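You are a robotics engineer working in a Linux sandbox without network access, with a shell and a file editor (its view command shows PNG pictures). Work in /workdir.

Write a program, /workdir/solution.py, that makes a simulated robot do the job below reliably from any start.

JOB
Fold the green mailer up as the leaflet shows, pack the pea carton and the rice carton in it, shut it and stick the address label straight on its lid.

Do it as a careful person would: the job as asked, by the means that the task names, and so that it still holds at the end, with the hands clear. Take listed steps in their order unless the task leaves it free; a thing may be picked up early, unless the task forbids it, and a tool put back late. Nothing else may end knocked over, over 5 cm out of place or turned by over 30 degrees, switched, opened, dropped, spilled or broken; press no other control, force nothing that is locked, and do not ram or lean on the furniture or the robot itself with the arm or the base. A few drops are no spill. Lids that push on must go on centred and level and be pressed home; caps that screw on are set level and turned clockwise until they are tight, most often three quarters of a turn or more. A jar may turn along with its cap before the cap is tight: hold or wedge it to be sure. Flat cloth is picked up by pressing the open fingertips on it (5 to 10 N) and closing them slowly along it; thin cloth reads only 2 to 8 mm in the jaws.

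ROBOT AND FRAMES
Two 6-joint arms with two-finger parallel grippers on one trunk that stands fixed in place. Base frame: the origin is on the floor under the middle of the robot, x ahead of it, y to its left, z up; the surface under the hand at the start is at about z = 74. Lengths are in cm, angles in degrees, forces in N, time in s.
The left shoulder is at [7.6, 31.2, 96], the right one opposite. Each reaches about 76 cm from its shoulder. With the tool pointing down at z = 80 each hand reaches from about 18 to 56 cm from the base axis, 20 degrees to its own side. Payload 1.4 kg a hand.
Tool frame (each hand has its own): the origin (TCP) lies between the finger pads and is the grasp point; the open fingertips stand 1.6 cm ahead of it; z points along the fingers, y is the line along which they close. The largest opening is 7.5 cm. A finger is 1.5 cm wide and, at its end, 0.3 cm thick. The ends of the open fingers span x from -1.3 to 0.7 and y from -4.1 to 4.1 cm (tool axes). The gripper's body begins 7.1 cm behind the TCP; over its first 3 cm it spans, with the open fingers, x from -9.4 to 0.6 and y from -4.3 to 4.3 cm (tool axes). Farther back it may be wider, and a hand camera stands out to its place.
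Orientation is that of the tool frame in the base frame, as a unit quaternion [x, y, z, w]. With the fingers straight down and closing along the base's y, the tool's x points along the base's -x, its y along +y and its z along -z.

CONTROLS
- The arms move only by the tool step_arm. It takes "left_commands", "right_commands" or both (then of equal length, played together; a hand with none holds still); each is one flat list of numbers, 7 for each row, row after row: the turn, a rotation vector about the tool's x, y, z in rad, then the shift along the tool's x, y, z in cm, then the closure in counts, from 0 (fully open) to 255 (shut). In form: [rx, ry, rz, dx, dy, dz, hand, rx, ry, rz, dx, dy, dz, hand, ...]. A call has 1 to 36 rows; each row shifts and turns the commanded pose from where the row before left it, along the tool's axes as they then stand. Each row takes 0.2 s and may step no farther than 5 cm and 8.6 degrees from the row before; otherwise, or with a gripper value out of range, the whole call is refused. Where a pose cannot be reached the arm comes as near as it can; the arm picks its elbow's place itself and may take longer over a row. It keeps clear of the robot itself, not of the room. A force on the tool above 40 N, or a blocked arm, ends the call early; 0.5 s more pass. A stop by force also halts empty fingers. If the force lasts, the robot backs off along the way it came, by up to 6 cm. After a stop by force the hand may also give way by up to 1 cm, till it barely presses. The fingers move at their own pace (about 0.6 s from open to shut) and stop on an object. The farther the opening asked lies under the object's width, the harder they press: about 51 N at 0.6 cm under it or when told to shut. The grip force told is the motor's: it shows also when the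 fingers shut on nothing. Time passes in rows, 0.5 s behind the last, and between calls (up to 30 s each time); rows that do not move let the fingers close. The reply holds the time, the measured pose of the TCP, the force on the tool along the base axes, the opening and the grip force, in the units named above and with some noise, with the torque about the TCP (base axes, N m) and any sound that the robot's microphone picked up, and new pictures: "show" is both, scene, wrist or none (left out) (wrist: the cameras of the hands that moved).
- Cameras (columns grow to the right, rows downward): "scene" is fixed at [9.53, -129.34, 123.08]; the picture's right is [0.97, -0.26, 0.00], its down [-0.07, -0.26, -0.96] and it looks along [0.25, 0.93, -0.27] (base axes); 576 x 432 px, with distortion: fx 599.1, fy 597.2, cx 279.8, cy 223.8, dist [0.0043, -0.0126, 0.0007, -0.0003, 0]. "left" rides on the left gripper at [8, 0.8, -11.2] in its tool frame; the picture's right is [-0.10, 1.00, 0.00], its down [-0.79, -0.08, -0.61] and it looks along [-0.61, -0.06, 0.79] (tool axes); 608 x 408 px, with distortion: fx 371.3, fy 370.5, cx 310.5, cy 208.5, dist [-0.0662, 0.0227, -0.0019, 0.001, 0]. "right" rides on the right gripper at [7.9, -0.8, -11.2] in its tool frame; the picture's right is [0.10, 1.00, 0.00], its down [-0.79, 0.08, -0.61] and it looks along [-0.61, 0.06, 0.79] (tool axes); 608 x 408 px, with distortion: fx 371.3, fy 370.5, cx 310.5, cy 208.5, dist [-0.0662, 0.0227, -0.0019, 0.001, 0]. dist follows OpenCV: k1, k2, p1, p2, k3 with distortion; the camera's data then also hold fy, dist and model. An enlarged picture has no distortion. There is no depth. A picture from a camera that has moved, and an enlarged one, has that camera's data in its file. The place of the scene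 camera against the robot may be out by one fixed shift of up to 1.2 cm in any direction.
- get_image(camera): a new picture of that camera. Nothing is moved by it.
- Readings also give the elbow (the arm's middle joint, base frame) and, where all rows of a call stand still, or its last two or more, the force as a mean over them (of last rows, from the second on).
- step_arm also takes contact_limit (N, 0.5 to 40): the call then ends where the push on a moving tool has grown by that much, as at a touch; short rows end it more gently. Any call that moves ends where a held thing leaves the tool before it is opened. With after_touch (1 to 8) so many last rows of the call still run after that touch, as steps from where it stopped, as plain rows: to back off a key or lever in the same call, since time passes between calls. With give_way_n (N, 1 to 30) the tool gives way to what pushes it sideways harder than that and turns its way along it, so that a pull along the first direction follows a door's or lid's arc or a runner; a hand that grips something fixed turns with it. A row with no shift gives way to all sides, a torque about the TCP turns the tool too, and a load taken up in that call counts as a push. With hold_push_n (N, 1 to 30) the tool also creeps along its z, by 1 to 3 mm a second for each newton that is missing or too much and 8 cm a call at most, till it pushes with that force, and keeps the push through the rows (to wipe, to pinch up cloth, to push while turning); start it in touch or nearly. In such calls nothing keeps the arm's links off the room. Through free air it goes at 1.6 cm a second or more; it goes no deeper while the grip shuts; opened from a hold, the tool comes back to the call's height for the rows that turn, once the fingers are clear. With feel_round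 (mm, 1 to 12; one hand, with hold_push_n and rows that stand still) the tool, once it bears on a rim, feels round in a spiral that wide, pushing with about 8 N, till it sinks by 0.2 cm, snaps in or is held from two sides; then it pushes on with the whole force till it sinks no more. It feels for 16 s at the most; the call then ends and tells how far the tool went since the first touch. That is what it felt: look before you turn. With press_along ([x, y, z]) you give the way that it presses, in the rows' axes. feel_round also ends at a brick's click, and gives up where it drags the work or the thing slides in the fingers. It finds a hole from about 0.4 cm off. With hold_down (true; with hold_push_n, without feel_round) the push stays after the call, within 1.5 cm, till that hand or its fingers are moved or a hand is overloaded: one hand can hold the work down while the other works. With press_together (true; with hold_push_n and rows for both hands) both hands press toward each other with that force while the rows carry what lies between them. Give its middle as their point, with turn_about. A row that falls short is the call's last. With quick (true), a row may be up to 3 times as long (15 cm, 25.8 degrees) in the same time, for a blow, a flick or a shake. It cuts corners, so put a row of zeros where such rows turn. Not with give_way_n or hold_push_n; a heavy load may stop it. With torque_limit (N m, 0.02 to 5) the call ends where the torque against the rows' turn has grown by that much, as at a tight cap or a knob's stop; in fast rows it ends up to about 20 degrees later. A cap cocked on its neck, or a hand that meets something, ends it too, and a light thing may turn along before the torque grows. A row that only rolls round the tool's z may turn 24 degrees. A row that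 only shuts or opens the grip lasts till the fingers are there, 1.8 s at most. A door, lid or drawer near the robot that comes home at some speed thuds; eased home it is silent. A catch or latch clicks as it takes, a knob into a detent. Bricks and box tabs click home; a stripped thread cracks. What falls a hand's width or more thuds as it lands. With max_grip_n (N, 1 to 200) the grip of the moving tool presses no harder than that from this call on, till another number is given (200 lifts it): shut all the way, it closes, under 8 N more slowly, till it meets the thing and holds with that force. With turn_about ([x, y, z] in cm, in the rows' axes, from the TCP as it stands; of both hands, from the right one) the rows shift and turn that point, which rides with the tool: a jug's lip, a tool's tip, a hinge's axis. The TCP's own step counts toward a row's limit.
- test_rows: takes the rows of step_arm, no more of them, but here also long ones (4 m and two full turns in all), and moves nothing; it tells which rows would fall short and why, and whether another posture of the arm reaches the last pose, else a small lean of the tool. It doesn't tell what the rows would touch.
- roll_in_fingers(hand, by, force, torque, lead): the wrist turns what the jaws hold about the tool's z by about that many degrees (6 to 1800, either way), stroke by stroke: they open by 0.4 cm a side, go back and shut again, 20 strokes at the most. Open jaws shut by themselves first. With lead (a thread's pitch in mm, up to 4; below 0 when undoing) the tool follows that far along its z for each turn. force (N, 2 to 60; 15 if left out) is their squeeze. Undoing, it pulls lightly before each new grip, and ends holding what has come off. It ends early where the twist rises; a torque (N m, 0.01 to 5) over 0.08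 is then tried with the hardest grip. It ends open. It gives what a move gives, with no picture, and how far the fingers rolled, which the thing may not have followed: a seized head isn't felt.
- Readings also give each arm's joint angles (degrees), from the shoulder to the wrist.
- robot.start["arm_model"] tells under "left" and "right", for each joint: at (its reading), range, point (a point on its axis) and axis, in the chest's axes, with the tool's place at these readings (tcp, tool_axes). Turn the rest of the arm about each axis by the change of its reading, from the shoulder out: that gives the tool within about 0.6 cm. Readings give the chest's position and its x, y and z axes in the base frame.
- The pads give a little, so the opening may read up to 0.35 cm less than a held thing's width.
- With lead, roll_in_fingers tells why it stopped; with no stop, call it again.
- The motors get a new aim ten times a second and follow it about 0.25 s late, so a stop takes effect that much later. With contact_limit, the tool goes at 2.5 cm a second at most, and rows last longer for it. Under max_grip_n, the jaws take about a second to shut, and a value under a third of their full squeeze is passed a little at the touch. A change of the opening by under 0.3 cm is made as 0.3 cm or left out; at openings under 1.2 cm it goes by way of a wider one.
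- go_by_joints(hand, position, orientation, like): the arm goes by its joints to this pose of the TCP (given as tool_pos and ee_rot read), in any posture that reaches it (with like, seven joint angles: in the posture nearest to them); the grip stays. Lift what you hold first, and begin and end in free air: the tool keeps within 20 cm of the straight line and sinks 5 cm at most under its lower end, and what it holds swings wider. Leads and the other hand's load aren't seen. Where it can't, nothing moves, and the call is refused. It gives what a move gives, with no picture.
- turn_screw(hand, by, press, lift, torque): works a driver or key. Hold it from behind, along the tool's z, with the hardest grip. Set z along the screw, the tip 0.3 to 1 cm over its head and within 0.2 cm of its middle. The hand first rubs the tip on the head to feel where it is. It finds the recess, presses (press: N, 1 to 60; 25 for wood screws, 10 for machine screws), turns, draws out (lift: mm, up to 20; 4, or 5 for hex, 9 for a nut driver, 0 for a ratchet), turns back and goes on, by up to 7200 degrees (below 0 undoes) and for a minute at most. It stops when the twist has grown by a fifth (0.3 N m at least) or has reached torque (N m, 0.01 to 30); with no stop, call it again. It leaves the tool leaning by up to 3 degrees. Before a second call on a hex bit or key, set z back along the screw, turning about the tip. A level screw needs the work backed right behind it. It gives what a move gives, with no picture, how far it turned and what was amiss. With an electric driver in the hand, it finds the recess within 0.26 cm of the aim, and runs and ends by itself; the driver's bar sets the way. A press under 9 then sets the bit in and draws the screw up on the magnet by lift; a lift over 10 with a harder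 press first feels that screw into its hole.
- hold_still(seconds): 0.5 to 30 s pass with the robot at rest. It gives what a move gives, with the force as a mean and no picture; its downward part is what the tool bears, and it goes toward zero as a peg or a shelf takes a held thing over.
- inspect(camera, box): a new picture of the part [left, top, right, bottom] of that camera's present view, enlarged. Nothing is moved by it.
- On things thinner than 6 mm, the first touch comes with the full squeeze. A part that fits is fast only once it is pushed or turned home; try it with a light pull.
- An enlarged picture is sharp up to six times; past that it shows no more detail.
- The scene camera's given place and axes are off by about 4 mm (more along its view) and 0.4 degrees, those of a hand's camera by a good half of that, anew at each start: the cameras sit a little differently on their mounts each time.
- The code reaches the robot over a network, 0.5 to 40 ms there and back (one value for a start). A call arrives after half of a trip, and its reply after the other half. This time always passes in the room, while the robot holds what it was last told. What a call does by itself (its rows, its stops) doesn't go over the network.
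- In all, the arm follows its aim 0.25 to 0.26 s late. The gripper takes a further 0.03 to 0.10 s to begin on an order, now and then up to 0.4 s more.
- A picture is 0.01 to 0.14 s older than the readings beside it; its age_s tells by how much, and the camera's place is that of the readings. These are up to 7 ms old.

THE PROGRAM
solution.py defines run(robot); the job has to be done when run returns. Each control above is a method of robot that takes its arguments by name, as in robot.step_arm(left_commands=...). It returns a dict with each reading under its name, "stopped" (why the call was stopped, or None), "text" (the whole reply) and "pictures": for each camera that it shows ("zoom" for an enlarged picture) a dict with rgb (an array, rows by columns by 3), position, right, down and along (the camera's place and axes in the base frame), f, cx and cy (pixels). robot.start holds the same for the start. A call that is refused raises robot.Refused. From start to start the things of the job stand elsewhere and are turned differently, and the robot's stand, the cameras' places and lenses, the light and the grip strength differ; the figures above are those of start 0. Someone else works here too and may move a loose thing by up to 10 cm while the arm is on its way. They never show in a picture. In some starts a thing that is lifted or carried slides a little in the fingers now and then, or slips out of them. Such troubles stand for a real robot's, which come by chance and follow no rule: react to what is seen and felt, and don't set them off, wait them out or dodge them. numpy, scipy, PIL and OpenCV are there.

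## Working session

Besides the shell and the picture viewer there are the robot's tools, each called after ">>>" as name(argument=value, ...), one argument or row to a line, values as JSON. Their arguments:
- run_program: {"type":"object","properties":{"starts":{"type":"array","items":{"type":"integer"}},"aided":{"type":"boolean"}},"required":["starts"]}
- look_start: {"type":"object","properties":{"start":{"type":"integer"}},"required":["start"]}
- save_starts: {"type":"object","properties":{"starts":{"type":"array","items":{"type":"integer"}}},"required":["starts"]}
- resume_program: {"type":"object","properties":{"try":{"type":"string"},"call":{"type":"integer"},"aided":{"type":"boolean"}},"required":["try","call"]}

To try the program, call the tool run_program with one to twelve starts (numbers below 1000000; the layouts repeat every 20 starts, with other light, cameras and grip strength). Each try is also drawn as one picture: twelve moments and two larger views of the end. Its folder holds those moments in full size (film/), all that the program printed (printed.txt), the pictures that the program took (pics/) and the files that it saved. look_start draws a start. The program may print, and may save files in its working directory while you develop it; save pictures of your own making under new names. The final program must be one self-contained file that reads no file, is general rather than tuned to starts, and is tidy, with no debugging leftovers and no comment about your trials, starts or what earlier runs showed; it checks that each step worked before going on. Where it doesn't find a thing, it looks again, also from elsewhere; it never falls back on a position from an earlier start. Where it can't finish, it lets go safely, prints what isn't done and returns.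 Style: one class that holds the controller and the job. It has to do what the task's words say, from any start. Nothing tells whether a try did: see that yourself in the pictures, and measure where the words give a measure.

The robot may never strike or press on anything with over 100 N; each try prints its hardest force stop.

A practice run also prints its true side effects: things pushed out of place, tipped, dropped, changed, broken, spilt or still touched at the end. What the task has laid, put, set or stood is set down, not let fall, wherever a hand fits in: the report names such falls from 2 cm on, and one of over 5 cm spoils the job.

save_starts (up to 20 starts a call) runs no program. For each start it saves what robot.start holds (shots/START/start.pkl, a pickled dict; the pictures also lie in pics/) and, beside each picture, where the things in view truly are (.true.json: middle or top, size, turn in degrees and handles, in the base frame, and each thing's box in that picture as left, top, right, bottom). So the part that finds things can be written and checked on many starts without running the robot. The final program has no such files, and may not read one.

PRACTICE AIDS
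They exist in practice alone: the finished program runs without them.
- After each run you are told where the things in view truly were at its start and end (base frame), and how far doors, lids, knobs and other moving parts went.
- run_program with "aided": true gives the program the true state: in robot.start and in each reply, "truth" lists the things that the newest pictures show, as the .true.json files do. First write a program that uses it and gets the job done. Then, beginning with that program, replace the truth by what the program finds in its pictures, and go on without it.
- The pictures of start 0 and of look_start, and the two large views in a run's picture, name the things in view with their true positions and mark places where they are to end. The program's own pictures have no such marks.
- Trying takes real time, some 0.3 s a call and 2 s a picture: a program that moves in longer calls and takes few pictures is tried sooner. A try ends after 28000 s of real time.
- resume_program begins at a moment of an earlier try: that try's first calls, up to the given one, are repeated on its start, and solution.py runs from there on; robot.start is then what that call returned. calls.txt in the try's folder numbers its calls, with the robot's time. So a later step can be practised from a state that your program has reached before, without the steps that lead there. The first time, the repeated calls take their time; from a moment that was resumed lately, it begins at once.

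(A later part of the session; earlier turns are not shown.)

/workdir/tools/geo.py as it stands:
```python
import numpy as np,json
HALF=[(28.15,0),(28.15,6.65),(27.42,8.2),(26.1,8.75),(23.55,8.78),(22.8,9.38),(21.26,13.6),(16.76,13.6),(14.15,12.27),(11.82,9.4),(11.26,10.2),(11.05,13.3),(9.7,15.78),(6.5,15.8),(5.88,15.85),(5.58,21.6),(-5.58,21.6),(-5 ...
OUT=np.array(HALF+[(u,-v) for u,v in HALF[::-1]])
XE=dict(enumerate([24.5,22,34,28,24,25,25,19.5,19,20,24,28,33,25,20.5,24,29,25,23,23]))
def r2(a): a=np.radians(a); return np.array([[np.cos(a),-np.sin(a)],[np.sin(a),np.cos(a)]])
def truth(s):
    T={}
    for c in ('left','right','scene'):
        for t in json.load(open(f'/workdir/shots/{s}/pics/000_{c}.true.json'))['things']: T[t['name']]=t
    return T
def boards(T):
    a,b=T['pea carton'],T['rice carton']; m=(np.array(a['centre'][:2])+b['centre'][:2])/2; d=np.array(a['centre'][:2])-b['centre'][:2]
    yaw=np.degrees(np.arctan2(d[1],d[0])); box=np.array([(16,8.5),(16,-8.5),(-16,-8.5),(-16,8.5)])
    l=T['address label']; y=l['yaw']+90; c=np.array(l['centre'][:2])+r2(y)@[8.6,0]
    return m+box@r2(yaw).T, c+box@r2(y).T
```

```bash
cd /workdir; cat src/c_vis.py; cat tools/devtail.py; cat tools/e_ear.py tools/e_roll.py; cat tools/mk2.sh tools/rs.sh tools/rs2.sh tools/lg.sh tools/st.py
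```

```text
    # ------------------------------------------------------------------ vision

    def view(self, camera, picture=None):
        """A picture, undistorted and white-balanced as on the flat blank, with its calibrated camera."""
        if picture is None and camera == 'scene':
            picture = self.zoom(self.origin + self.axes @ vec(5, 0, 5), 31)
        elif picture is None:
            picture = self.robot.get_image(camera=camera)['pictures'][camera]
        lens = np.array([[picture['f'], 0, picture['cx']],
                         [0, picture.get('fy', picture['f']), picture['cy']], [0, 0, 1]], float)
        rgb = picture['rgb']
        if np.any(picture.get('dist', 0)):
            rgb = cv2.undistort(rgb, lens, vec(*picture['dist']))
        rgb = cv2.GaussianBlur(rgb.astype(np.float32), (0, 0), 0.9) + 4
        card = (rgb[..., 1] > 1.2 * rgb[..., 0]) & (rgb[..., 1] > 1.1 * rgb[..., 2])
        if self.edge is None and card.sum() > 4000:
            gain = CARD_COLOUR / np.median(rgb[card], axis=0)
            self.gain[camera] = gain / gain.mean()
        red, green, blue = np.moveaxis(rgb * self.gain[camera].astype(np.float32), -1, 0)
        warmth, light = (red - blue) / (red + blue), (red + green + blue) / 3
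        wood = warmth > 0.18
        view = dict(camera=camera, lens=lens, warmth=warmth, greenness=(green - red) / (green + red),
                    blueness=(blue - green) / (blue + green), maps={}, pale=0.155,
                    light=light / np.median(light[wood] if wood.sum() > 4000 else light))
        return dict(view, **self.camera_pose(camera, picture))

    def zoom(self, point, radius):
        """An enlarged picture of the scene camera's view round a point."""
        scene, way = self.scene, point - self.scene['position']
        scale = scene['f'] / max(way @ scene['along'], 30)
        height, width = scene['rgb'].shape[:2]
        half = vec(1, height / width) * min(radius * scale, width / 2)
        middle = vec(scene['cx'], scene['cy']) + scale * vec(way @ scene['right'], way @ scene['down'])
        middle = np.clip(middle, half, vec(width, height) - half)
        box = [int(value) for value in (*(middle - half), *(middle + half))]
        return self.robot.inspect(camera='scene', box=box)['pictures']['zoom']

    def camera_pose(self, camera, picture):
        """The camera's true pose, and how a shift and a turn of it depend on the calibration."""
        place = vec(*picture['position'])
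        axes = Rotation.from_matrix(np.array([picture['right'], picture['down'], picture['along']]).T).as_matrix()
        slot, jacobian = SLOT[camera], np.zeros((6, len(SPREAD)))
        if camera == 'scene':
            error = self.calibration[slot:slot + 6]
            jacobian[:, slot:slot + 6] = np.eye(6)
            place = place + error[:3]
            return dict(place=place, axes=spin(error[3:]) @ axes, pivot=place, jacobian=jacobian,
                        noise=np.repeat([0.05, 0.02], 3))
        (read_place, read_axes), (tcp, tool) = self.read_pose(camera), self.pose(camera)
        mount = self.calibration[slot + 6:slot + 12]
        place = tcp + tool @ (read_axes.T @ (place - read_place) + mount[:3])
        jacobian[:, slot:slot + 6] = self.slopes(camera, self.read_joints(camera))
        jacobian[:3, slot:slot + 6] -= self.slopes(camera, HOME)[:3]
        jacobian[:3, slot + 12:slot + 15] = np.eye(3)
        jacobian[:3, slot + 6:slot + 9] = jacobian[3:, slot + 9:slot + 12] = tool
        jacobian[:3, slot + 9:slot + 12] = np.radians(np.cross(tool.T, tcp - place)).T
        return dict(place=place, axes=tool @ spin(mount[3:]) @ read_axes.T @ axes, pivot=tcp, jacobian=jacobian,
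                    noise=np.repeat([0.1, 0.25], 3))

    @staticmethod
    def colours(view, kind):
        """Maps of a view: above 0 on the thing's colour; and 1 on it, -1 beside it, 0 where it may be hidden."""
        if kind not in view['maps']:
            warmth, light, greenness = view['warmth'], view['light'], view['greenness']
            if kind == 'mailer':
                inside = np.minimum(greenness - 0.04, -2 * view['blueness'] - 0.04)
            elif kind == 'rice':
                inside = np.minimum(warmth - 0.35, greenness + 0.14)
            elif kind == 'pea':
                inside = np.min([view['pale'] - warmth, warmth, (light - 0.8) / 4, 0.05 - greenness], axis=0)
            else:
                inside = np.minimum(0.09 - warmth, (light - 1.1) / 6)
            if kind != 'mailer':
                inside = cv2.morphologyEx(cv2.medianBlur(inside, 3), cv2.MORPH_CLOSE, np.ones((13, 13), np.uint8))
            clear = (warmth > view['pale'] + 0.01) | (light > 0.95) | (kind == 'label')
            if kind != 'mailer':
                clear |= greenness > 0.1
            view['maps'][kind] = inside, np.where(inside > 0, 1, -1.0 * clear).astype(np.float32)
        return view['maps'][kind]

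    @staticmethod
    def project(view, points, error=np.zeros(6)):
        """Pixels of points, for the camera shifted and turned about its pivot by error."""
        turned = spin(error[3:])
        place = view['pivot'] + error[:3] + turned @ (view['place'] - view['pivot'])
        seen = (points - place) @ (turned @ view['axes'] @ view['lens'].T)
        return np.clip(seen[..., :2] / np.maximum(seen[..., 2:], 1e-3), -3000, 3000)

    @staticmethod
    def sample(image, pixels, outside=0.0):
        pixels = pixels.astype(np.float32)
        return cv2.remap(image, pixels[..., 0], pixels[..., 1], cv2.INTER_LINEAR,
                         borderMode=cv2.BORDER_CONSTANT, borderValue=outside)

    @staticmethod
    def faces(kind, state):
        """The flat faces of a thing as (axes, origin, face)."""
        axes = rz(state['yaw']) @ ry(state.get('pitch', 0)) @ rx(state.get('roll', 0))
        origin = vec(state['x'], state['y'], TABLE + state['z'])
        if kind == 'label':
            return [(axes, origin, LABEL_FACE), (axes @ ry(state.get('bend', 0)), origin, LABEL_END)]
        if kind != 'mailer':
            return [(axes @ turned, origin + axes @ offset, flat) for turned, offset, flat in CARTON_FACES]
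        placed = {None: (axes, origin)}
        for name, (parent, point, axis, _) in PANELS.items():
            axes, origin = placed[parent]
            folded = turn(axis, state.get(name, 0))
            placed[name] = axes @ folded, origin + axes @ (point - folded @ point)
        return [(*placed[name], panel[3]) for name, panel in PANELS.items()]

    def silhouette(self, view, faces, error=np.zeros(6)):
        mask = np.zeros(view['light'].shape, np.uint8)
        for axes, origin, (corners, _, _) in faces:
            pixels = self.project(view, corners @ axes.T + origin, error)
            cv2.fillPoly(mask, [(8 * pixels).astype(np.int32)], 1, shift=3)
        return mask

    def cover(self, views, kind, state):
        """Areas in cm2 of the thing (of a carton, its top) that have its colour, and that clearly have not."""
        faces, areas = self.faces(kind, state)[:1 if kind in ('pea', 'rice') else None], np.zeros(2)
        middle = vec(self.mailer['x'], self.mailer['y'], TABLE) if kind == 'mailer' else faces[0][1]
        for view in views:
            evidence = self.colours(view, kind)[1][self.silhouette(view, faces) > 0]
            scale = np.linalg.norm(middle - view['place']) / view['lens'][0, 0]
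            areas += scale ** 2 * vec((evidence > 0).sum(), (evidence < 0).sum())
        return areas

    def locate(self, views, state, span, swing):
        """Try the mailer at all places within span and all turns within swing; give the best."""
        faces, centre = self.faces('mailer', state), vec(state['x'], state['y'], 0)
        points = np.vstack([(0.8 * flat[1] + 0.2 * flat[0].mean(0)) @ axes.T + origin for axes, origin, flat in faces])
        points = points[::1 + len(points) // 160] - centre
        steps = np.arange(-span, span + 0.1, 1.5)
        shifts = np.array([(x, y, 0) for x in steps for y in steps])
        best = []
        for angle in np.arange(-swing, swing + 0.1, 6):
            tried = (points @ rz(angle).T + centre)[None] + shifts[:, None]
            score = -0.003 * np.linalg.norm(shifts, axis=1)
            for view in views:
                score += self.sample(self.colours(view, 'mailer')[1], self.project(view, tried)).mean(1)
            x, y, _ = centre + shifts[score.argmax()]
            best.append(dict(state, x=x, y=y, yaw=state['yaw'] + angle))
        return max(best, key=lambda tried: self.cover(views, 'mailer', tried) @ (1, -1))

    def patches(self, view, kind, z):
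        """Small patches of a carton's or the label's colour on the table, as states; the largest first."""
        xs = np.arange(self.edge + 2, self.edge + 42, 0.25)
        ys = np.arange(-70, -12, 0.25) if kind == 'label' else np.arange(5, 68, 0.25)
        grid = np.stack([*np.meshgrid(xs, ys), np.full((len(ys), len(xs)), TABLE + z + 0.7 * (kind != 'label'))], -1)
        evidence = self.sample(self.colours(view, kind)[1], self.project(view, grid))
        solid = cv2.morphologyEx(np.uint8(evidence > 0), cv2.MORPH_OPEN, np.ones((5, 5)))
        count, parts = cv2.connectedComponents(solid)
        patches = []
        for part in (np.uint8(parts == index) for index in range(1, count)):
            ring = evidence[cv2.dilate(part, np.ones((13, 13))) > cv2.dilate(part, np.ones((5, 5)))]
            if 8 < part.sum() / 16 < 130 and part.sum() == part[1:-1, 1:-1].sum() and (ring < 0).mean() > 0.4:
                centre, size, yaw = cv2.minAreaRect(np.float32(grid[part > 0][:, :2]))
                yaw = (yaw + 45) % 90 - 45 if kind == 'label' else yaw + 90 * (size[1] > size[0])
                x, y, _ = vec(*centre, 0) - rz(yaw) @ vec(1.55 * (kind == 'label'), 0, 0)
                patches.append((int(part.sum()), dict(x=x, y=y, z=z, yaw=yaw)))
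        return [state for _, state in sorted(patches, key=lambda patch: -patch[0])]

    def edge_offsets(self, view, kind, faces, error, reach):
        """For each rim point on the outline: how far out, in cm, the picture shows the thing's edge."""
        sides = [np.sign((view['place'] - origin) @ axes[:, 2]) for axes, origin, _ in faces]
        skin = 0.15 * (kind == 'mailer')

        def rim(placed):
            return np.vstack([flat[1] @ axes.T + origin + skin * side * axes[:, 2]
                              for (axes, origin, flat), side in zip(placed, sides)])

        points = rim(faces)
        pixels = self.project(view, points, error)
        along = np.vstack([side * flat[2] @ axes.T for (axes, _, flat), side in zip(faces, sides)])
        along = self.project(view, points + 0.05 * along, error) - pixels
        normals = along[:, ::-1] * (-1, 1) / (np.linalg.norm(along, axis=1, keepdims=True) + 1e-9)
        scale = view['lens'][0, 0] / np.linalg.norm(points - view['place'], axis=1)

        def outward(image, distances, outside=0.0):
            return self.sample(image, pixels[:, None] + normals[:, None] * distances[..., None], outside)

        mask = self.silhouette(view, faces, error).astype(np.float32)
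        on_outline = (outward(mask, 1.5 + scale[:, None] * vec(0.15, 0.45), 1.0) < 0.3).all(1)
        inside, evidence = self.colours(view, kind)
        distances = np.maximum(reach * scale, 5)[:, None] * np.linspace(-1, 1, 41)
        margin = np.maximum(0.2 * scale, 2.5)[:, None]
        level = outward(inside, distances)
        edge = ((level[:, :-1] > 0) & (level[:, 1:] <= 0) & (outward(evidence, distances - margin)[:, :-1] > 0.9)
                & (outward(evidence, distances + margin)[:, 1:] < -0.9))
        each, nearest = np.arange(len(points)), np.where(edge, np.abs(distances[:, :-1]), 1e9).argmin(1)
        share = level[each, nearest] / (level[each, nearest] - level[each, nearest + 1] + 1e-9)
        offsets = (distances[each, nearest] + share * (distances[:, 1] - distances[:, 0])) / scale
        seen = on_outline & edge[each, nearest]

        def moved(placed, camera_error):
            return (((self.project(view, rim(placed), camera_error) - pixels) * normals).sum(1) / scale)[seen]

        return offsets[seen], moved

    def fit(self, views, kind, state, free, learn=False):
        """Fit the thing's outline to the views. free: the numbers of its state that may change -> their spread.

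        Gives the new state, the spread that is left in those numbers and how many rim points agree.
        With learn, what the views tell about the cameras and the arms goes into the calibration.
        """
        names, count = list(free), len(free)
        jacobian = np.vstack([view['jacobian'] for view in views])
        cameras = jacobian @ self.covariance @ jacobian.T + np.diag(np.hstack([view['noise'] for view in views]) ** 2)
        prior = np.diag(np.r_[1 / vec(*free.values()) ** 2, np.zeros(len(cameras))])
        prior[count:, count:] = np.linalg.inv(cameras)
        start = np.r_[[state.get(name, 0) for name in names], np.zeros(len(cameras))]
        values, nudge = start.copy(), 0.05
        for reach in (5, 5, 4, 3) * learn + (2.5, 2, 1.5, 1, 0.7, 0.5, 0.4, 0.4):
            state = dict(state, **dict(zip(names, values)))
            faces = self.faces(kind, state)
            nudged = [self.faces(kind, dict(state, **{name: state[name] + nudge})) for name in names]
            normal, gradient, agreeing = prior.copy(), prior @ (start - values), 0
            for index, view in enumerate(views):
                slot = slice(count + 6 * index, count + 6 * index + 6)
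                offsets, moved = self.edge_offsets(view, kind, faces, values[slot], reach)
                slopes = np.zeros((len(values), len(offsets)))
                slopes[:count] = [moved(placed, values[slot]) / nudge for placed in nudged]
                slopes[slot] = [moved(faces, values[slot] + nudge * unit) / nudge for unit in np.eye(6)]
                weights = 1 / (1 + (offsets / (0.3 * reach)) ** 2) / (0.1 + 0.3 * reach) ** 2
                normal += (slopes * weights) @ slopes.T
                gradient += slopes @ (weights * offsets)
                agreeing += (np.abs(offsets) < 0.2).sum()
            values = values + np.linalg.solve(normal, gradient)
        left = np.linalg.inv(normal)
        if learn and agreeing > 120:
            gain = self.covariance @ jacobian.T @ prior[count:, count:]
            self.calibration = self.calibration + gain @ values[count:]
            self.covariance = self.covariance - gain @ (cameras - left[count:, count:]) @ gain.T
        return dict(state, **dict(zip(names, values))), dict(zip(names, np.sqrt(np.diag(left)))), agreeing

    def see_mailer(self, views, angles, span=12, swing=30, learn=False):
        """Update the mailer's pose, and the creases in angles (name -> least and greatest angle)."""
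        if self.mailer.get('left inner', 0) > 60:
            contents = [(rz(self.mailer['yaw']), vec(self.mailer['x'], self.mailer['y'], TABLE + z), CONTENTS_FACE)
< truncated lines 240-327 >
...    for x, y in places:
            for _ in range(2):
                view = self.look_down_at(hand, x, y, z)
                patches = self.patches(view, kind, z)
                for patch in patches:
                    state = self.see_thing([view], kind, patch, 28)
                    if state:
                        self.found[kind] = state
                        return state
                if not patches:
                    break
                x, y = patches[0]['x'], np.clip(patches[0]['y'], -56, 52)
        raise RuntimeError(f'the {kind} is not to be seen')

    def find_table_edge(self, views):
        """The x of the table's front edge, where the warm wood ends."""
        xs = np.arange(12, 44, 0.25)
        grid = np.array([[(x, y, TABLE) for y in np.arange(-36, 37, 1.5)] for x in xs])
        steps = []
        for view in views:
            pixels = self.project(view, grid)
            warmth = self.sample(view['warmth'], pixels, np.nan)
            card = self.sample(view['greenness'], pixels) > 0
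            gripper = (self.sample(view['light'], pixels) < 0.8) & (warmth < 0.15) & (pixels[..., 1] > 150)
            warmth[card | gripper] = np.nan
            steps.append(np.clip(warmth[6:] - warmth[:-6], -0.1, 0.1))
        steps = np.hstack(steps)
        score = np.nansum(steps, 1) / (np.isfinite(steps).sum(1) + 20)
        if score.max() < 0.025:
            return xs[0]
        return float(np.median(xs[3:-3][score > 0.8 * score.max()]))

import pickle, time, traceback
np.set_printoptions(precision=2, suppress=True, linewidth=200)
SHORT = {'front wall': 'front', 'back wall': 'back', 'tuck flap': 'flap', 'outer wall': 'wall', 'wall top': 'top', 'inner wall': 'inner', 'lid wing': 'wing'}
def abbr(n): return {'front': 'fw', 'back': 'bw', 'lid': 'lid', 'flap': 'tf'}.get(n) or ''.join(w[0] for w in n.replace('wing', 'G').split())
class Spy:
    def __init__(s, robot): s.r = robot; s.start = robot.start; s.Refused = robot.Refused; s.n = 0; s.T = {}; s.fresh = set(); s.take(robot.start); s.pic = None; s.trace = False
    def take(s, r):
        for t in r.get('truth') or []: s.T[t['name']] = t; s.fresh.add(t['name'])
    def __getattr__(s, name):
        def call(**k):
            if name == 'step_arm' and s.trace: k['show'] = 'scene'
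            r = getattr(s.r, name)(**k); s.n += 1
            if name == 'step_arm' and s.trace: s.fresh = set(); s.take(r)
            elif name in ('get_image', 'inspect'): s.take(r); s.pic = list(r['pictures'].values())[0]
            else: s.fresh = set()
            if r.get('stopped'): s.log('   STOP', r['stopped'][:130])
            if name == 'test_rows': print('TEST', r['text'][:150], file=open('tests.txt', 'a'))
            return r
        return call
class Dev(MailerJob):
    SNAP = set(); SPLIT = set(); TRACE = set(); told = {}
    def __init__(s, robot):
        s.snaps = []; s.logf = open('log.txt', 'w'); s.nrec = 0; s.depth = 0; s.stepname = 'survey'; s.last_views = []; s.t0 = time.time(); s.rec = open('rec.pkl', 'wb')
        spy = Spy(robot); spy.log = lambda *a: print(f'[{spy.n}]', *a, file=s.logf, flush=True); pickle.dump({k: v for k, v in robot.start.items() if k != 'truth'}, open('start.pkl', 'wb'))
        if 'left_tool_pos' not in robot.start or 'pictures' not in robot.start or 'scene' not in robot.start['pictures']:
            r = spy.hold_still(seconds=0.5); p = spy.get_image(camera='scene'); spy.start = dict(robot.start, **{k: v for k, v in r.items() if k not in ('pictures', 'arm_model')}); spy.start['pictures'] = p['pictures']
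        super().__init__(spy)
    def log(s, *a): print(f'[{s.robot.n}]', *a, file=s.logf, flush=True)
    def truth(s):
        T = s.robot.T; o = {}
        if 'green mailer' not in T: return None
        m = T['green mailer']; o = dict(x=m['centre'][0], y=m['centre'][1], yaw=(m['yaw'] + 270) % 360 - 180, tilt=m.get('tilt', 0))
        for n, t in T.items():
            if 'now' in t and n.startswith('green mailer '):
                k = n[13:]
                for a, b in SHORT.items(): k = k.replace(a, b)
                o[k] = t['now']; o[k + '?'] = n not in s.robot.fresh
        return o
    def angles(s):
        t = s.truth()
        return ' '.join(f"{abbr(k)}={t[k]:.0f}{'?' * t[k + '?']}" for k in PANELS if k in t and abs(t[k]) > 2.5) + f" | {t['x']} {t['y']} {t['yaw']:.0f}" if t else ''
    def view(s, camera, picture=None):
        v = super().view(camera, picture); p = picture or s.robot.pic; v['rgb'] = p['rgb']
        v['rec'] = dict(camera=camera, pic={k: x for k, x in p.items() if k != 'rgb'}, jpg=cv2.imencode('.jpg', p['rgb'][..., ::-1], [1, 96])[1], reading={k: x for k, x in s.reading.items() if k.startswith(('left_', 'right_'))}, force={h: s.aim[h]['force'] for h in HANDS})
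        return v
    def record(s, what, views, **k):
        pickle.dump(dict(what=what, step=s.stepname, n=s.robot.n, views=[v['rec'] for v in views], T=dict(s.robot.T), truth=s.truth(), cal=s.calibration, cov=s.covariance, gain=dict(s.gain), **k), s.rec); s.rec.flush()
    def see_mailer(s, views, angles, *a, **k):
        before = dict(s.mailer); s.record('mailer', views, angles=angles, a=a, k=k, before=before); ok = super().see_mailer(views, angles, *a, **k); t = s.truth(); m = s.mailer
        e = f"err {m['x'] - t['x']:.2f} {m['y'] - t['y']:.2f} {m['yaw'] - t['yaw']:.1f}" if t else f"at {m['x']:.1f} {m['y']:.1f} {m['yaw']:.1f}"
        s.log('LOOK', ok, e, ' '.join(f"{abbr(n)}={m.get(n, 0):.0f}" for n in [*angles, 'base']), '|| true', s.angles())
        if not k.get('learn'): s.shot(views[-1]['rgb'], s.stepname)
        return ok
    def see_thing(s, views, kind, guess, *a):
        r = super().see_thing(views, kind, guess, *a); s.record('thing', views, kind=kind, guess=guess, a=a); s.thing(kind, r); return r
    def thing(s, kind, r):
        t = s.robot.T.get({'label': 'address label'}.get(kind, kind + ' carton'))
        if r and t:
            c = vec(r['x'], r['y'], TABLE + r['z']) + (kind == 'label') * (rz(r['yaw']) @ ry(r.get('pitch', 0)) @ vec(1.55, 0, 0))
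            s.log('THING', kind, 'err', c - t['centre'], round((r['yaw'] - t['yaw'] - 90 * (kind == 'label') + 90) % 180 - 90, 1), 'true', t['centre'], t['yaw'], t.get('tilt'), {k: round(r[k], 1) for k in ('pitch', 'roll', 'bend') if k in r})
        else: s.log('THING', kind, r and {k: round(float(x), 1) for k, x in r.items()}, t and t['centre'])
    def fit(s, views, kind, state, free, learn=False):
        r = super().fit(views, kind, state, free, learn)
        if 'pitch' in free: s.record('held', views, kind=kind, guess=state, free=free); s.thing(kind, r[0]); s.log('  doubt', {k: round(x, 2) for k, x in r[1].items()}, r[2]); s.shot(views[0 if kind == 'label' else 1]['rgb'], 'held')
        return r
    def find_table_edge(s, views): x = super().find_table_edge(views); s.record('edge', views); s.log('EDGE', x); return x
    def news(s):
        t = s.truth(); o = []
        if not t: return ''
        for k, v in t.items():
            if k[-1] != '?' and abs(v - s.told.get(k, 0)) >= (0.3 if k in 'xy' else 2 if k == 'yaw' else 4): s.told[k] = v; o.append(f"{k if k in ('x', 'y', 'yaw', 'tilt') else abbr(k)}={v:.{int(k in 'xy')}f}")
        for k in ('pea carton', 'rice carton', 'address label', 'label feeder'):
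            c = s.robot.T.get(k, {}).get('centre')
            if c and np.linalg.norm(vec(*c) - s.told.setdefault(k, c)) > 0.6: s.told[k] = c; o.append(f"{k[:4]}{c}{s.robot.T[k]['yaw']}/{s.robot.T[k].get('tilt', '')}")
        return '>> ' + ' '.join(o) if o else ''
    def move(s, work=(), other=(), tag=None, **k):
        fr = traceback.extract_stack(limit=3); outer = tag is None; tag = tag or (fr[-2].name if fr[-2].name not in ('both', 'press') else fr[-3].name + '.' + fr[-2].name)
        s.robot.trace = tag not in ('park.both',) and (s.TRACE is True or s.stepname.split()[0] in s.TRACE)
        if outer and tag in s.SPLIT and not any(h in k for h in HANDS):
            for i in range(max(len(work), len(other))): s.move(work[i:i + 1], other[i:i + 1], tag=tag, **k); s.snap(tag)
            return
        try: super().move(work, other, **k)
        finally:
            hs = [h for h in HANDS if k.get(h) or (work and h == s.work) or (other and h == s.other)]
            def one(h):
                want = s.local(h, s.aim[h]['place'] + s.aim[h]['axes'] @ s.aim[h]['offset']); F = s.local(h, s.origin + s.reading[h + '_wrist_force'])
                return f"{h[0].upper()}{np.round(s.tip(h), 1)} d{np.round(s.tip(h) - want, 1)} F{np.round(F).astype(int)} w{s.width(h):.2f}g{s.reading[h + '_grasp_force']:.0f} a{np.degrees(np.linalg.norm(rotvec(s.pose(h)[1] @ s.aim[h]['axes'].T))):.0f}"
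            extra = [l[:110] for l in s.reading['text'].split('\n') if any(w in l for w in ('reach', 'short', 'heard', 'stopped', 'thud'))]
            s.log(' ', tag, *[one(h) for h in hs], *extra, s.news())
            if tag in s.SNAP: s.snap(tag)
    def snap(s, tag, size=20, camera='scene'):
        if camera == 'scene': s.zoom(s.origin + s.axes @ vec(0, 0, 5), size)
        else: s.robot.get_image(camera=camera)
        s.shot(s.robot.pic['rgb'], tag); n = s.news(); n and s.log('    ', n)
    def shot(s, im, tag):
        im = cv2.resize(im, (384, 280), interpolation=cv2.INTER_AREA); im = (255 * (im / 255.) ** 0.75).astype('u1'); cv2.putText(im, f'{s.robot.n} {tag}', (5, 18), 0, 0.6, (255, 255, 0), 2)
        s.snaps.append(im); k = (len(s.snaps) - 1) // 20; ims = s.snaps[20 * k:]; ims = ims + [im * 0] * (-len(ims) % 5)
        cv2.imwrite(f'sheet{k}.jpg', np.vstack([np.hstack(ims[i:i + 5]) for i in range(0, len(ims), 5)])[..., ::-1])
    def state(s): return dict(calibration=s.calibration.round(3).tolist(), spread=s.covariance.round(5).tolist(), gain={k: v.round(3).tolist() for k, v in s.gain.items()}, mailer={k: round(float(v), 2) for k, v in s.mailer.items()}, found={n: {k: round(float(v), 2) for k, v in f.items()} for n, f in s.found.items()}, edge=s.edge, work=s.work)
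    def restore(s, d):
        s.calibration = vec(*d['calibration']); s.covariance = np.array(d['spread']) + 1e-4 * np.eye(len(SPREAD)); s.gain = {k: vec(*v) for k, v in d['gain'].items()}; s.mailer = d['mailer']; s.found = d['found']; s.edge = d['edge']; s.use(d['work']); s.set_frame(s.mailer)
        for h in HANDS: s.restart(h)
        s.resync()
    def succeeds(s, step, arguments, attempt):
        s.stepname = step.__name__ + ''.join(' ' + str(a)[0] for a in arguments[:1]); k = [(b, c) for a, b, c, d in MailerJob.steps(s)].index((step, arguments))
        if attempt == 0 and k == 0: s.log('CAL', s.calibration, '\n sd', np.sqrt(np.diag(s.covariance)))
        pickle.dump(dict(n=s.robot.n, k=k, attempt=attempt, state=s.state()), open(f'state{k}_{attempt}.pkl', 'wb')); s.log('STEP', k, s.stepname, attempt, 't', s.reading['clock'], 'real', round(time.time() - s.t0))
        try: ok = step(*arguments, attempt)
        except (RuntimeError, s.robot.Refused) as e:
            s.log('RAISED', str(e)[:200]); s.snap('raised'); ok = False; s.retreat(); s.look()
        s.log('DONE' if ok else 'FAILED', s.stepname, s.angles())
        if not ok: print('FAILED', s.stepname, attempt, s.robot.n)
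        return ok
    FIRST, LAST, TRIES = 0, 99, 9
    def steps(s): return [(a, b, c, min(d, s.TRIES + 2 * (b == s.place_blank))) for a, b, c, d in super().steps()[s.FIRST:s.LAST + 1]]
class Stop(Exception): pass
def run(robot):
    j = Dev(robot); j.restore(STATE); j.TRACE = True; mv = j.move
    def move(work=(), other=(), **k):
        if len(work) == 10:
            mv(work[:CUT], tag='cut'); j.snap('cut', 14); j.snap('l', camera='left'); j.snap('r', camera='right'); j.log(j.angles(), j.reading['left_joint angles'])
            for w in work[CUT:]: mv([w], tag='rest'); j.snap('rest', 14)
            raise Stop
        mv(work, other, tag='x', **{a: b for a, b in k.items() if a != 'tag'})
    j.move = move
    try: j.fold_ears('left', 0)
    except Stop: pass
CUT = 6
def run(robot):
    j = Dev(robot); d = STATE; j.calibration = vec(*d['calibration']); j.gain = {k: vec(*v) for k, v in d['gain'].items()}; j.mailer = d['mailer']; j.use('right'); j.set_frame(j.mailer)
    for h in HANDS: j.restart(h)
    j.unsure = {'right'}; j.resync(); j.TRACE = True; j.SPLIT = set(); j.SNAP = {"roll_side"}
    snap = j.snap
    def snap2(tag, *a):
        snap(tag, 14)
    j.snap = snap2
    j.aim["left"]["width"] = 0; j.snap("start")
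    j.square_back(); j.roll_side(); j.sent["left"] = j.command("left", dict(j.aim["left"], force=vec(0, 0, -16))); j.log(j.lock_side()); j.move([via((-1, -10.6, z), lean(30), 7, rows=4) for z in (4, 10)]); j.wait(10); j.snap("end"); j.log(j.angles())
#!/bin/bash
# mk2.sh final | mk2.sh dev "<statements on j>" | mk2.sh exp file
cd /workdir
if [ $1 = final ]; then cat src/[a-e]_*.py src/z_run.py > solution.py
elif [ $1 = exp ]; then (cat src/[a-e]_*.py tools/devtail.py $2) > solution.py; else
(cat src/[a-e]_*.py tools/devtail.py; echo "def run(robot):"; echo "    j = Dev(robot)"; echo "    ${2:-pass}"; echo "    j.run(); j.log('END', j.reading['clock'])") > solution.py; fi
python3 -m pyflakes solution.py 2>/dev/null || python3 -c "import ast;ast.parse(open('solution.py').read())"
#!/bin/bash
# rs.sh RUN k_attempt LAST "<statements on j>" [extra file]
cd /workdir; (python3 tools/st.py $1 $2; [ -n "$5" ] && cat $5; echo "def run(robot):"; echo "    j = Dev(robot); j.restore(STATE); j.survey = lambda: None; j.FIRST = ${2%_*}; j.LAST = $3; j.TRIES = 1"; echo "    ${4:-pass}"; echo "    j.run(); j.log('END', j.reading['clock'])") > /tmp/exp.py; tools/mk2.sh exp /tmp/exp.py
#!/bin/bash
# rs2.sh "<statements on j>" extrafile|- RUN:k_attempt:LAST ...   (one build for several resumes, told apart by the clock)
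cd /workdir; S="$1"; X=$2; shift 2
(python3 - "$@" <<'P'
import pickle,sys
o=[]
for a in sys.argv[1:]:
    run,k,last=a.split(':'); d=pickle.load(open(f'/workdir/runs/{run}/state{k}.pkl','rb'))
    t=[float(l.split()[1]) for l in open(f'/workdir/runs/{run}/calls.txt') if l.split()[0]==str(d['n'])][0]
    print(run,d['n'],t,file=sys.stderr); o.append((t,int(k.split('_')[0]),int(last),d['state']))
print('STATES =',repr(o))
P
[ "$X" != - ] && cat $X
cat <<P
def run(robot):
    _, first, last, state = min(STATES, key=lambda e: abs(e[0] - robot.start['clock']))
    j = Dev(robot); j.restore(state); j.survey = lambda: None; j.FIRST = first; j.LAST = last; j.TRIES = 1
    ${S:-pass}
    j.run(); j.log('END', j.reading['clock'])
P
) > /tmp/exp.py; tools/mk2.sh exp /tmp/exp.py
#!/bin/bash
# lg.sh run from to : log lines of calls from..to
awk -v a=$2 -v b=$3 '{n=substr($1,2)+0} n>=a && n<=b' /workdir/runs/$1/log.txt | sed 's/  */ /g; s/\[ /[/g; s/\. / /g; s/\.\]/]/g; s/ w0.00g[0-9]*//g; s/(the readings.*//' | cut -c1-${4:-210}
import pickle,sys
d=pickle.load(open(f'/workdir/runs/{sys.argv[1]}/state{sys.argv[2]}.pkl','rb')); print(d['n'],file=sys.stderr); print('STATE =',repr(d['state']))
```

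```bash
cd /workdir; cat runs/092_start102/log.txt | sed 's/  */ /g' | cut -c1-220; echo; grep -n "fold_ears" runs/082_start102/log.txt | sed 's/  */ /g' | cut -c1-200 | head -40; sed -n 238,330p src/c_vis.py
```

```text
[5] x L[ 5.8 -24. 11.6] d[-0.2 -0. -0.4] F[ 6 -1 1] w0.00g41 a1 R[-0.4 -8.1 14. ] d[ 0.1 -0.1 -0. ] F[-4 -2 0] w0.00g41 a0 >> x=44.8 y=-11.5 yaw=-3 lfe=-40 rfe=91 rbe=87 fw=89 bw=84
[6] x R[-0.3 -4. 2.3] d[ 0.2 0.2 -0. ] F[ 0 -1 2] w0.00g40 a0 
[7] x R[-0.8 -4.2 0.1] d[-0.3 0. -0.2] F[-1 0 16] w0.00g40 a1 
[8] cut L[ 2.9 -12.1 3. ] d[-0.4 0.4 0.4] F[-1 -1 -1] w0.00g41 a2 >> bw=90 lbe=14
[11] fw=89 bw=90 lbe=14 lfe=-40 lG=3 rbe=87 rfe=91 | 44.8 -11.5 -3 [18.7, 58.3, 0.0, 82.6, 11.8, 47.8, 36.1]
[12] rest L[ 1.5 -10.7 2. ] d[-0.8 0.5 -0.3] F[ 3 1 -3] w0.00g41 a1 
[14] rest L[ 2. -9.1 2.3] d[-0. 0.5 0.2] F[ 4 1 -2] w0.00g41 a1 
[16] rest L[ 2.6 -7.6 2.3] d[0.3 0.3 0.4] F[ 1 -1 3] w0.00g41 a1 
[18] rest L[ 4.2 -6.3 2.5] d[0.8 0.3 0.9] F[-3 -2 2] w0.00g41 a2 

1:[4] STEP 5 fold_ears l 0 t 282.2 real 4
5:[8] fold_ears L[ 12.4 -20.2 3.8] d[ 0.1 -0.2 -0.2] F[-8 -1 2] w0.00g40 a11 >> lbe=-30
6:[10] fold_ears L[ 12.2 -12.6 1.1] d[-0.1 0.1 -0.5] F[-4 -1 0] w0.00g41 a12 
7:[12] fold_ears L[ 7.1 -12.9 1.7] d[-0.2 0.3 0.1] F[ 2 0 -2] w0.00g40 a1 >> lbe=10
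8:[14] fold_ears L[ 6.2 -13. 2.2] d[0.2 0.5 0.6] F[ 3 0 -1] w0.00g41 a2 >> lbe=32
9:[16] fold_ears L[ 4.6 -13.1 1.7] d[0.1 0.2 0.1] F[ 1 -1 1] w0.00g40 a1 >> lbe=43
10:[18] fold_ears L[ 2.7 -12.4 0.9] d[-0.6 0.1 -0.7] F[ 7 0 -5] w0.00g40 a1 >> bw=76 lbe=55
11:[20] fold_ears L[ 2. -11.1 1.2] d[-0.4 0.1 -0.4] F[ 5 1 -3] w0.00g41 a1 >> lbe=74
12:[22] fold_ears L[ 1.8 -9.4 1.3] d[-0.2 0.2 -0.3] F[ 6 1 -5] w0.00g41 a0 >> lbe=94
13:[24] fold_ears L[ 2.2 -7.8 1.5] d[-0.1 0.1 -0.1] F[-4 -3 2] w0.00g41 a0 >> bw=66 lbe=111
14:[26] fold_ears L[ 3.1 -6.4 1.4] d[-0.2 0.2 -0.2] F[-3 -1 2] w0.00g42 a0 >> bw=60 lbe=127
15:[29] fold_ears L[ 1.8 -8.8 1. ] d[-0.3 -0.2 -0.6] F[ 2 2 -3] w0.00g41 a1 >> bw=67 lbe=92
16:[31] fold_ears L[ 1.9 -10.6 1.1] d[-0.2 -0. -0.5] F[ 0 0 -2] w0.00g41 a1 >> lbe=74
17:[33] fold_ears L[ 3.2 -12.2 3.1] d[0.3 0. 0.1] F[-3 1 1] w0.00g41 a1 
18:[35] fold_ears L[ -0. -14.7 7.9] d[ 0. 0.1 -0.1] F[ 7 1 -4] w0.00g40 a0 
19:[37] fold_ears L[ -8.9 -19. 9. ] d[ 0.1 -0. -0. ] F[ 3 0 -1] w0.00g41 a0 
20:[39] fold_ears L[-12.3 -13. 6.8] d[ 0. -0. -0.2] F[-2 -3 2] w0.00g41 a0 
21:[41] fold_ears L[-12.4 -12.8 1.5] d[-0.1 -0.1 -0.1] F[ 1 -1 2] w0.00g41 a0 
22:[43] fold_ears L[ -6.8 -13.5 1.6] d[ 0.5 -0.3 0. ] F[-4 -1 1] w0.00g41 a1 >> lfe=5
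23:[45] fold_ears L[ -5.4 -13.3 1.9] d[0.6 0.2 0.3] F[0 2 2] w0.00g41 a1 >> lfe=21
24:[47] fold_ears L[ -4.6 -13.1 1.8] d[0. 0.2 0.2] F[0 1 2] w0.00g41 a1 >> lfe=34
25:[49] fold_ears L[ -3.5 -12.2 1.7] d[-0.3 0.3 0.1] F[-4 -2 4] w0.00g41 a1 >> lfe=56
26:[51] fold_ears L[ -2.5 -11.1 1.6] d[-0.1 0.1 0. ] F[-3 -2 1] w0.00g41 a0 >> lfe=79
27:[53] fold_ears L[-2. -9.2 1.6] d[-0.1 0.4 0. ] F[-7 -3 3] w0.00g40 a0 >> lfe=105
28:[55] fold_ears L[-2.5 -7.6 1.7] d[-0.2 0.3 0.1] F[-4 -3 1] w0.00g41 a1 >> lfe=127
29:[57] fold_ears L[-3.6 -6.4 1.6] d[-0.2 0.2 0. ] F[-7 -4 2] w0.00g40 a1 >> lfe=147
30:[60] fold_ears L[-1.9 -8.5 1.4] d[ 0.1 -0. -0.2] F[3 2 0] w0.00g41 a0 >> lfe=116
31:[62] fold_ears L[ -2. -10. 2.3] d[-0. 0.1 -0.2] F[ 6 3 -2] w0.00g41 a0 >> lfe=97
32:[64] fold_ears L[ -2.5 -11.6 4.8] d[ 0.1 -0. -0.2] F[ 5 3 -3] w0.00g41 a0 >> lfe=87
33:[66] fold_ears L[ 0.1 -13.2 9.9] d[ 0.2 0.1 -0.1] F[ 0 0 -2] w0.00g40 a0 
34:[68] fold_ears L[ 0.2 -13.2 9.9] d[ 0.1 -0. 0. ] F[-3 -1 1] w0.00g41 a0 R[-0.1 -3.8 0.7] d[0.7 0.3 0.6] F[ 0 -1 0] w0.00g40 a1 
35:[70] fold_ears L[ 0.1 -13.1 11.2] d[ 0. 0.1 -0.2] F[-1 0 -1] w0.00g41 a0 R[-0.5 -4. 1.6] d[0.3 0.1 0. ] F[ 3 0 -4] w0.00g40 a0 
36:[72] fold_ears L[ 0.2 -13.1 12.6] d[ 0.1 0.1 -0.1] F[ 3 1 -3] w0.00g41 a0 R[-0.8 -4. 12.6] d[0. 0.1 0. ] F[ 3 -1 -2] w0.00g41 a0 
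39:[77] DONE fold_ears l fw=90? bw=71? lbe=73 lfe=87 lG=3 rbe=84 rfe=90 | 44.9 -11.6 -3
        if self.mailer.get('left inner', 0) > 60:
            contents = [(rz(self.mailer['yaw']), vec(self.mailer['x'], self.mailer['y'], TABLE + z), CONTENTS_FACE)
                        for z in (0.3, 3.1, LID_TOP)]
            for view in views:
                evidence = self.colours(view, 'mailer')[1]
                evidence[(self.silhouette(view, contents) > 0) & (evidence < 0)] = 0

        def score(state):
            return self.cover(views, 'mailer', state) @ (1, -1)

        guesses = [dict(self.mailer, base=0)]
        if 5 < self.mailer.get('back', 0) < 60:
            guesses.append(dict(self.mailer, base=self.mailer['back']))
        moved = max((self.locate(views, guess, span, swing) for guess in guesses), key=score)
        state = max(guesses, key=score)
        if np.hypot(moved['x'] - state['x'], moved['y'] - state['y']) > 2 or abs(moved['yaw'] - state['yaw']) > 7:
            state = max(state, moved, key=score)
        for name in 2 * list(angles):
            tried = np.r_[state.get(name, 0), np.arange(angles[name][0], angles[name][1] + 1, 10)]
            state[name] = max(tried, key=lambda angle: score(dict(state, **{name: angle}))
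                              - 0.04 * abs(angle - self.mailer.get(name, 0)))
        free = dict(x=5, y=5, yaw=10, **dict.fromkeys([*angles, *['base', 'back'] * bool(state['base'])], 10))
        state, _, agreeing = self.fit(views, 'mailer', state, free, learn)
        green, missing = self.cover(views, 'mailer', state)
        if agreeing <= 120 if learn else agreeing < 40 or missing > 0.4 * green:
            return False
        self.mailer = dict(state, yaw=(state['yaw'] + 180) % 360 - 180)
        self.set_frame(self.mailer)
        return True

    def look(self, **expected):
        """Park the hands and measure the mailer, with the creases that the present step may have changed.

        Where it isn't seen, look again from higher up. A blank that has rocked back is tipped down again.
        """
        self.mailer.update(expected)
        self.park()
        for higher in (None, via((-8, -16, 26), lean(0, 0, 20), 7.5), via((2, -22, 28), lean(10, 0, 60), 7.5), None):
            if higher:
                self.both([higher, dict(higher, rows=3)])
            if not self.see_mailer([self.view(camera) for camera in SLOT], self.loose, *((21, 60) if higher else ())):
                continue
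            if self.mailer['base'] < 5:
                return
            pressing = lean(10, 20, 80)
            self.move(right=[via((1.5, -18.5, 9), pressing), via((1.5, -18.5, 0.3), pressing, rows=12),
                             via((1.5, -18.5, 0.3), pressing, rows=3, force=(0, 0, -3)),
                             via((1.5, -18.5, 3), pressing, rows=4)])
            self.park()
        raise RuntimeError('the mailer is not to be seen')

    def glance(self):
        """Measure the mailer from where the hands are; keep its last pose if it is hidden."""
        self.see_mailer([self.view(self.work), self.view('scene')], {}, 3, 6)

    def see_thing(self, views, kind, guess, least=18):
        """A carton or the label near the guess, if at least so many points of its rim show; else None."""
        for view in views if kind == 'pea' else ():
            # Glare pales the wood, so the limit is set halfway between the carton and what lies round it.
            mask = self.silhouette(view, self.faces(kind, guess))
            ring = cv2.dilate(mask, np.ones((41, 41))) > mask
            if mask.any() and ring.any():
                middle = (np.median(view['warmth'][mask > 0]) + np.median(view['warmth'][ring])) / 2
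                view.update(pale=np.clip(middle, 0.1, 0.155), maps={})
        state, doubt, agreeing = self.fit(views, kind, guess, dict(x=3, y=3, yaw=15, z=0.1))
        coloured, missing = self.cover(views, kind, state)
        sure = agreeing >= least and max(doubt['x'], doubt['y']) < 0.5
        return state if sure and coloured > 20 and missing < 0.25 * coloured else None

    def look_down_at(self, hand, x, y, z):
        """A view from this hand of a place on the table. The arm keeps away from the table's ends."""
        choices = []
        for yaw in range(0, 91, 30):
            self.set_frame(dict(x=x, y=y, yaw=yaw if hand == 'left' else -yaw))
            for back in (4.5, 9, 15):
                point = self.in_base(hand, via((-back, 0, 19.5 + z), lean(1.2 * (back - 4.5)), 7.5))
                miss, joints = self.shortfall(hand, point)
                choices.append((miss + 0.005 * yaw + 0.1 * back + max(0, 0.9 - joints[2]) * 3
                                + 0.3 * max(0, abs(point['place'][1]) - 42), point))
        point = min(choices, key=lambda choice: choice[0])[1]
        self.move(**{hand: [point, dict(point, rows=4)]})
        return self.view(hand)

    def find(self, kind):
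        """Look for a carton or the label: where it was last seen, then all over its side of the table."""
        hand, side, z = ('right', -1, FEEDER_TOP) if kind == 'label' else ('left', 1, 0.9 + CARTON[2] / 2)
        places = [(self.edge + ahead, side * y) for ahead, y in ((15, 38), (27, 34), (7, 36), (18, 50), (20, 20))]
        places[:0] = [(self.found[name]['x'], self.found[name]['y']) for name in (kind, 'pea' * (kind == 'rice'))
                      if name in self.found]
        for x, y in places:
            for _ in range(2):
                view = self.look_down_at(hand, x, y, z)
                patches = self.patches(view, kind, z)
```

```bash
cd /workdir; cat tools/ear1.py | head -40; echo ----; cat tools/dry2.py | head -70
```

```text
from recs import *
j=job('077_start102'); j.calibration=recs('077_start102')[-1]['cal']
lean,via,vec,sind,cosd=m.lean,m.via,m.vec,m.sind,m.cosd
def axes(a): return lean(*[np.interp(a,(35,70,100,140),v) for v in ((0,20,36,40),(48,48,36,32),(0,-20,-52,-72))])
def ear(a):
    r=np.interp(a,(0,120),(3.2,4.5)); return via((6.4-r*sind(a)+.9*cosd(a),-10-r*cosd(a)-.9*sind(a),1.6),axes(a))
W=[via((6,-24,12),axes(0)),via((12.3,-20,4),axes(0)),via((12.3,-12.7,1.6),axes(0))]+[ear(a) for a in np.linspace(0,150,8)]
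for box in [(44.8,-11.6,-3),(42,-12,0),(44.8,-5,0),(40,5,0)]:
  j.set_frame(dict(zip(('x','y','yaw'),box)))
  for h in m.HANDS:
    print(box,h,np.array([j.shortfall(h,w)[0] for w in W]).round(1))
    if box[0]==44.8 and box[1]<-11 and h=='left':
        for w in W[1:8]: print('    ',np.degrees(j.shortfall(h,w)[1]).round())
print(np.degrees(j.chain['left']['range']))
----
"""dry2.py layout [first last]: offline run of src/ with a kinematic robot and crude pictures"""
import sys,pickle,glob,types,os,time; sys.path.insert(0,'/workdir/tools')
import numpy as np, cv2
from body import *
from geo import truth,XE
from scipy.spatial import cKDTree
from blank import clouds
m=types.ModuleType('sol'); exec(''.join(open(f).read() for f in sorted(glob.glob('/workdir/src/[a-e]_*.py')))+open('/workdir/tools/devtail.py').read(),m.__dict__)
OLD={'front':'fw','back':'bw','lid':'lid','flap':'tf',**{f'{s} {a}':s[0]+b for s in ('left','right') for a,b in (('front ear','fe'),('back ear','be'),('wall','ow'),('top','wt'),('inner','iw'),('wing','lw'))}}
class Dry:
    class Refused(Exception): pass
    def __init__(s,k):
        s.start=pickle.load(open(f'/workdir/shots/{k}/start.pkl','rb')); s.start.pop('truth',0); T=truth(k); s.xe=XE[k]; s.worst={}; s.t=0
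        f=lambda t,d:dict(x=t['centre'][0],y=t['centre'][1],z=t['centre'][2]-74,yaw=t['yaw']+d)
        s.box=dict(f(T['green mailer'],90),z=0.15); s.th={'pea':f(T['pea carton'],0),'rice':f(T['rice carton'],0),'label':f(T['address label'],90)}; l=s.th['label']; l['x']-=1.55*m.cosd(l['yaw']); l['y']-=1.55*m.sind(l['yaw'])
        s.A={h:Arm(s.start,h) for h in ('left','right')}; s.q={h:a.q0 for h,a in s.A.items()}; s.w={h:7.5 for h in s.A}; s.held=None
        s.c={h:(np.array(s.start[h+'_tool_pos']),Rot.from_quat(s.start[h+'_ee_rot']).as_matrix()) for h in s.A}; s.c0=dict(s.c); s.real=dict(s.c); s.rq=dict(s.q)
        s.fing={h:cv2.morphologyEx((s.start['pictures'][h]['rgb'].astype(int)@[1,0,-1]<22).astype('u1')&(s.start['pictures'][h]['rgb'].astype(int)@[-1,1,0]<9)&(s.start['pictures'][h]['rgb'].max(-1)<115)&(np.arange(408)[:,None]>150),cv2.MORPH_OPEN,np.ones((5,5),'u1'))>0 for h in s.A}
    def reply(s):
        r=dict(s.start,text='heard: click',stopped=None,clock=s.t)
        for h in s.A:
            c=s.real[h]; r[h+'_tool_pos']=c[0]; r[h+'_ee_rot']=Rot.from_matrix(c[1]).as_quat(); r[h+'_grasp_force']=0; r[h+'_width']=5.4 if s.held and s.held[0]!='label' and h=='left' else max(s.w[h],0.26); r[h+'_joint angles']=np.insert(np.degrees(s.rq[h]),2,0)
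        return r
    def render(s,p,h=None):
        j=s.job; K=np.array([[p['f'],0,p['cx']],[0,p['f'],p['cy']],[0,0,1]]); H,W=p['rgb'].shape[:2]; v=dict(lens=K,place=np.array(p['position']),pivot=np.array(p['position']),axes=np.array([p['right'],p['down'],p['along']]).T,light=np.zeros((H,W)))
        im=np.zeros((H,W,3),'u1')+np.array([150,140,125],'u1'); im[j.silhouette(v,[(np.eye(3),np.array([x,y,74]),m.face(m.rectangle(0,10,0,10))) for x in s.xe+np.arange(0,70,10) for y in range(-70,70,10) if ([x,y,74]-v['place'])@v['axes'][:,2]>12])>0]=(160,128,95)
        b=s.box if j.stepname=='survey' or j.stepname=='place_blank' and j.mailer['x']!=j.work_place()[0] and not getattr(s,'dragged',0) else j.mailer
        if b is j.mailer: s.dragged=1; s.box.update(getattr(s,'pos',None) or {k:b[k] for k in ('x','y','yaw')}); s.pos={k:s.box[k] for k in ('x','y','yaw')}
        im[j.silhouette(v,j.faces('mailer',dict(b,**getattr(s,'pos',{}))))>0]=(79,117,89)
        for k,c in (('pea',(205,195,170)),('rice',(200,165,60)),('label',(230,230,230))): im[j.silhouette(v,j.faces(k,s.th[k]))>0]=c
        if h and s.w[h]>7: im[s.fing[h]]=60
        return dict({k:x for k,x in p.items() if k not in('dist','fy')},rgb=im)
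    def get_image(s,camera):
        p=dict(s.start['pictures'][camera])
        if camera!='scene':
            (p0,R0),(p1,R1)=s.c0[camera],s.real[camera]; Q=R1@R0.T; p.update(position=p1+Q@(p['position']-p0),**{k:Q@p[k] for k in ('right','down','along')})
        return dict(pictures={camera:s.render(p,camera if camera!='scene' else None)})
    def inspect(s,camera,box):
        p=dict(s.start['pictures']['scene']); k=576/(box[2]-box[0]); p.update(f=p['f']*k,cx=(p['cx']-box[0])*k,cy=(p['cy']-box[1])*k); return dict(pictures={'zoom':s.render(p)})
    def test_rows(s,**k): return dict(text='')
    def hold_still(s,seconds): s.t+=seconds; return s.reply()
    def go_by_joints(s,hand,position,orientation,like): s.c[hand]=(np.array(position),Rot.from_quat(orientation).as_matrix()); s.t+=1; return s.reply()
    def note(s,key,v,lim,txt):
        if v<lim and v<s.worst.get(key,(1e9,))[0]: s.worst[key]=(v,txt)
    def step_arm(s,left_commands=None,right_commands=None,**k):
        rows={h:np.reshape(v,(-1,7)) for h,v in (('left',left_commands),('right',right_commands)) if v}; n=len(next(iter(rows.values()))); s.t+=0.2*n+0.5; j=s.job
        for i in range(n):
            for h,v in rows.items():
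                assert np.linalg.norm(v[i,3:6])<=5 and np.linalg.norm(v[i,:3])<=0.15 and 0<=v[i,6]<=255
                p,R=s.c[h]; s.c[h]=(p+R@v[i,3:6],R@Rot.from_rotvec(v[i,:3]).as_matrix()); s.w[h]=7.5*(1-v[i,6]/255); q=s.q[h]
                s.q[h],e,mm=s.A[h].ik(*s.c[h],q); s.note(h+' ik',-e,-0.15,f'r{i}'); s.note(h+' joint',mm.min(),1.2,f'j{mm.argmin()+1} r{i}'); d=np.degrees(abs(s.q[h]-q)); s.note(h+' speed',-d.max(),-17,f'j{d.argmax()+1} r{i}')
            if i%2 and i<n-1: continue
            S={h:spheres(s.A[h],s.q[h],s.w[h],h) for h in s.A}
            g=gap(*[{k:v for k,v in S[h].items() if k in('wrist','m5','m4','fore')} for h in S]); s.note('arms',g[0],3,g[1]+f' r{i}')
            for h in rows: g=boxgap(S[h],np.array([5,0,82.5]),np.eye(3),np.array([12,45,2.5]),('upper','fore')); s.note(h+' platform',g[0],1.2,g[1]+f' r{i}')
        for h in rows: s.rq[h]=j.joints[h]-j.zeros(h); s.real[h]=j.forward(h,s.rq[h])[:2]
        if s.held and s.w[s.held[1]]>0.5: s.held=None
        for k,t in s.th.items():
            h='right' if k=='label' else 'left'; p,R=s.real[h]; o=np.array([t['x'],t['y'],74+t['z']]); Q=m.rz(t['yaw'])@m.ry(t.get('pitch',0))@m.rx(t.get('roll',0))
            if s.held and s.held[0]==k:
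                o=p+R@s.held[2]; t['yaw'],t['pitch'],t['roll']=Rot.from_matrix(R@s.held[3]).as_euler('ZYX',degrees=True); t.update(x=o[0],y=o[1],z=o[2]-74)
            elif not s.held and h in rows and s.w[h]<0.1 and np.linalg.norm(p-o)<5 and j.stepname in('pack '+k[0],'stick_label'*(k=='label')): s.held=(k,h,R.T@(o-p),R.T@Q)
        return s.reply()
class Job(m.Dev):
    k=0
    def command(s,hand,goal):
        r=super().command(hand,goal); d=s.robot.r; d.gw[hand]=goal['width']; s.k+=1; p,R=s.forward(hand,s.joints[hand])[:2]
        d.note(hand+' short',-np.linalg.norm(p+s.shift(hand)-goal['place']),-0.5,'cm'); d.note(hand+' turn',-np.degrees(np.linalg.norm(m.rotvec(R@goal['axes'].T))),-3,'deg')
        if s.k%3==0:
            S={h:spheres(d.A[h],s.joints[h],d.gw[h],h) for h in d.A}; g=gap(*S.values()); d.note('touch',g[0],1.5,g[1])
```

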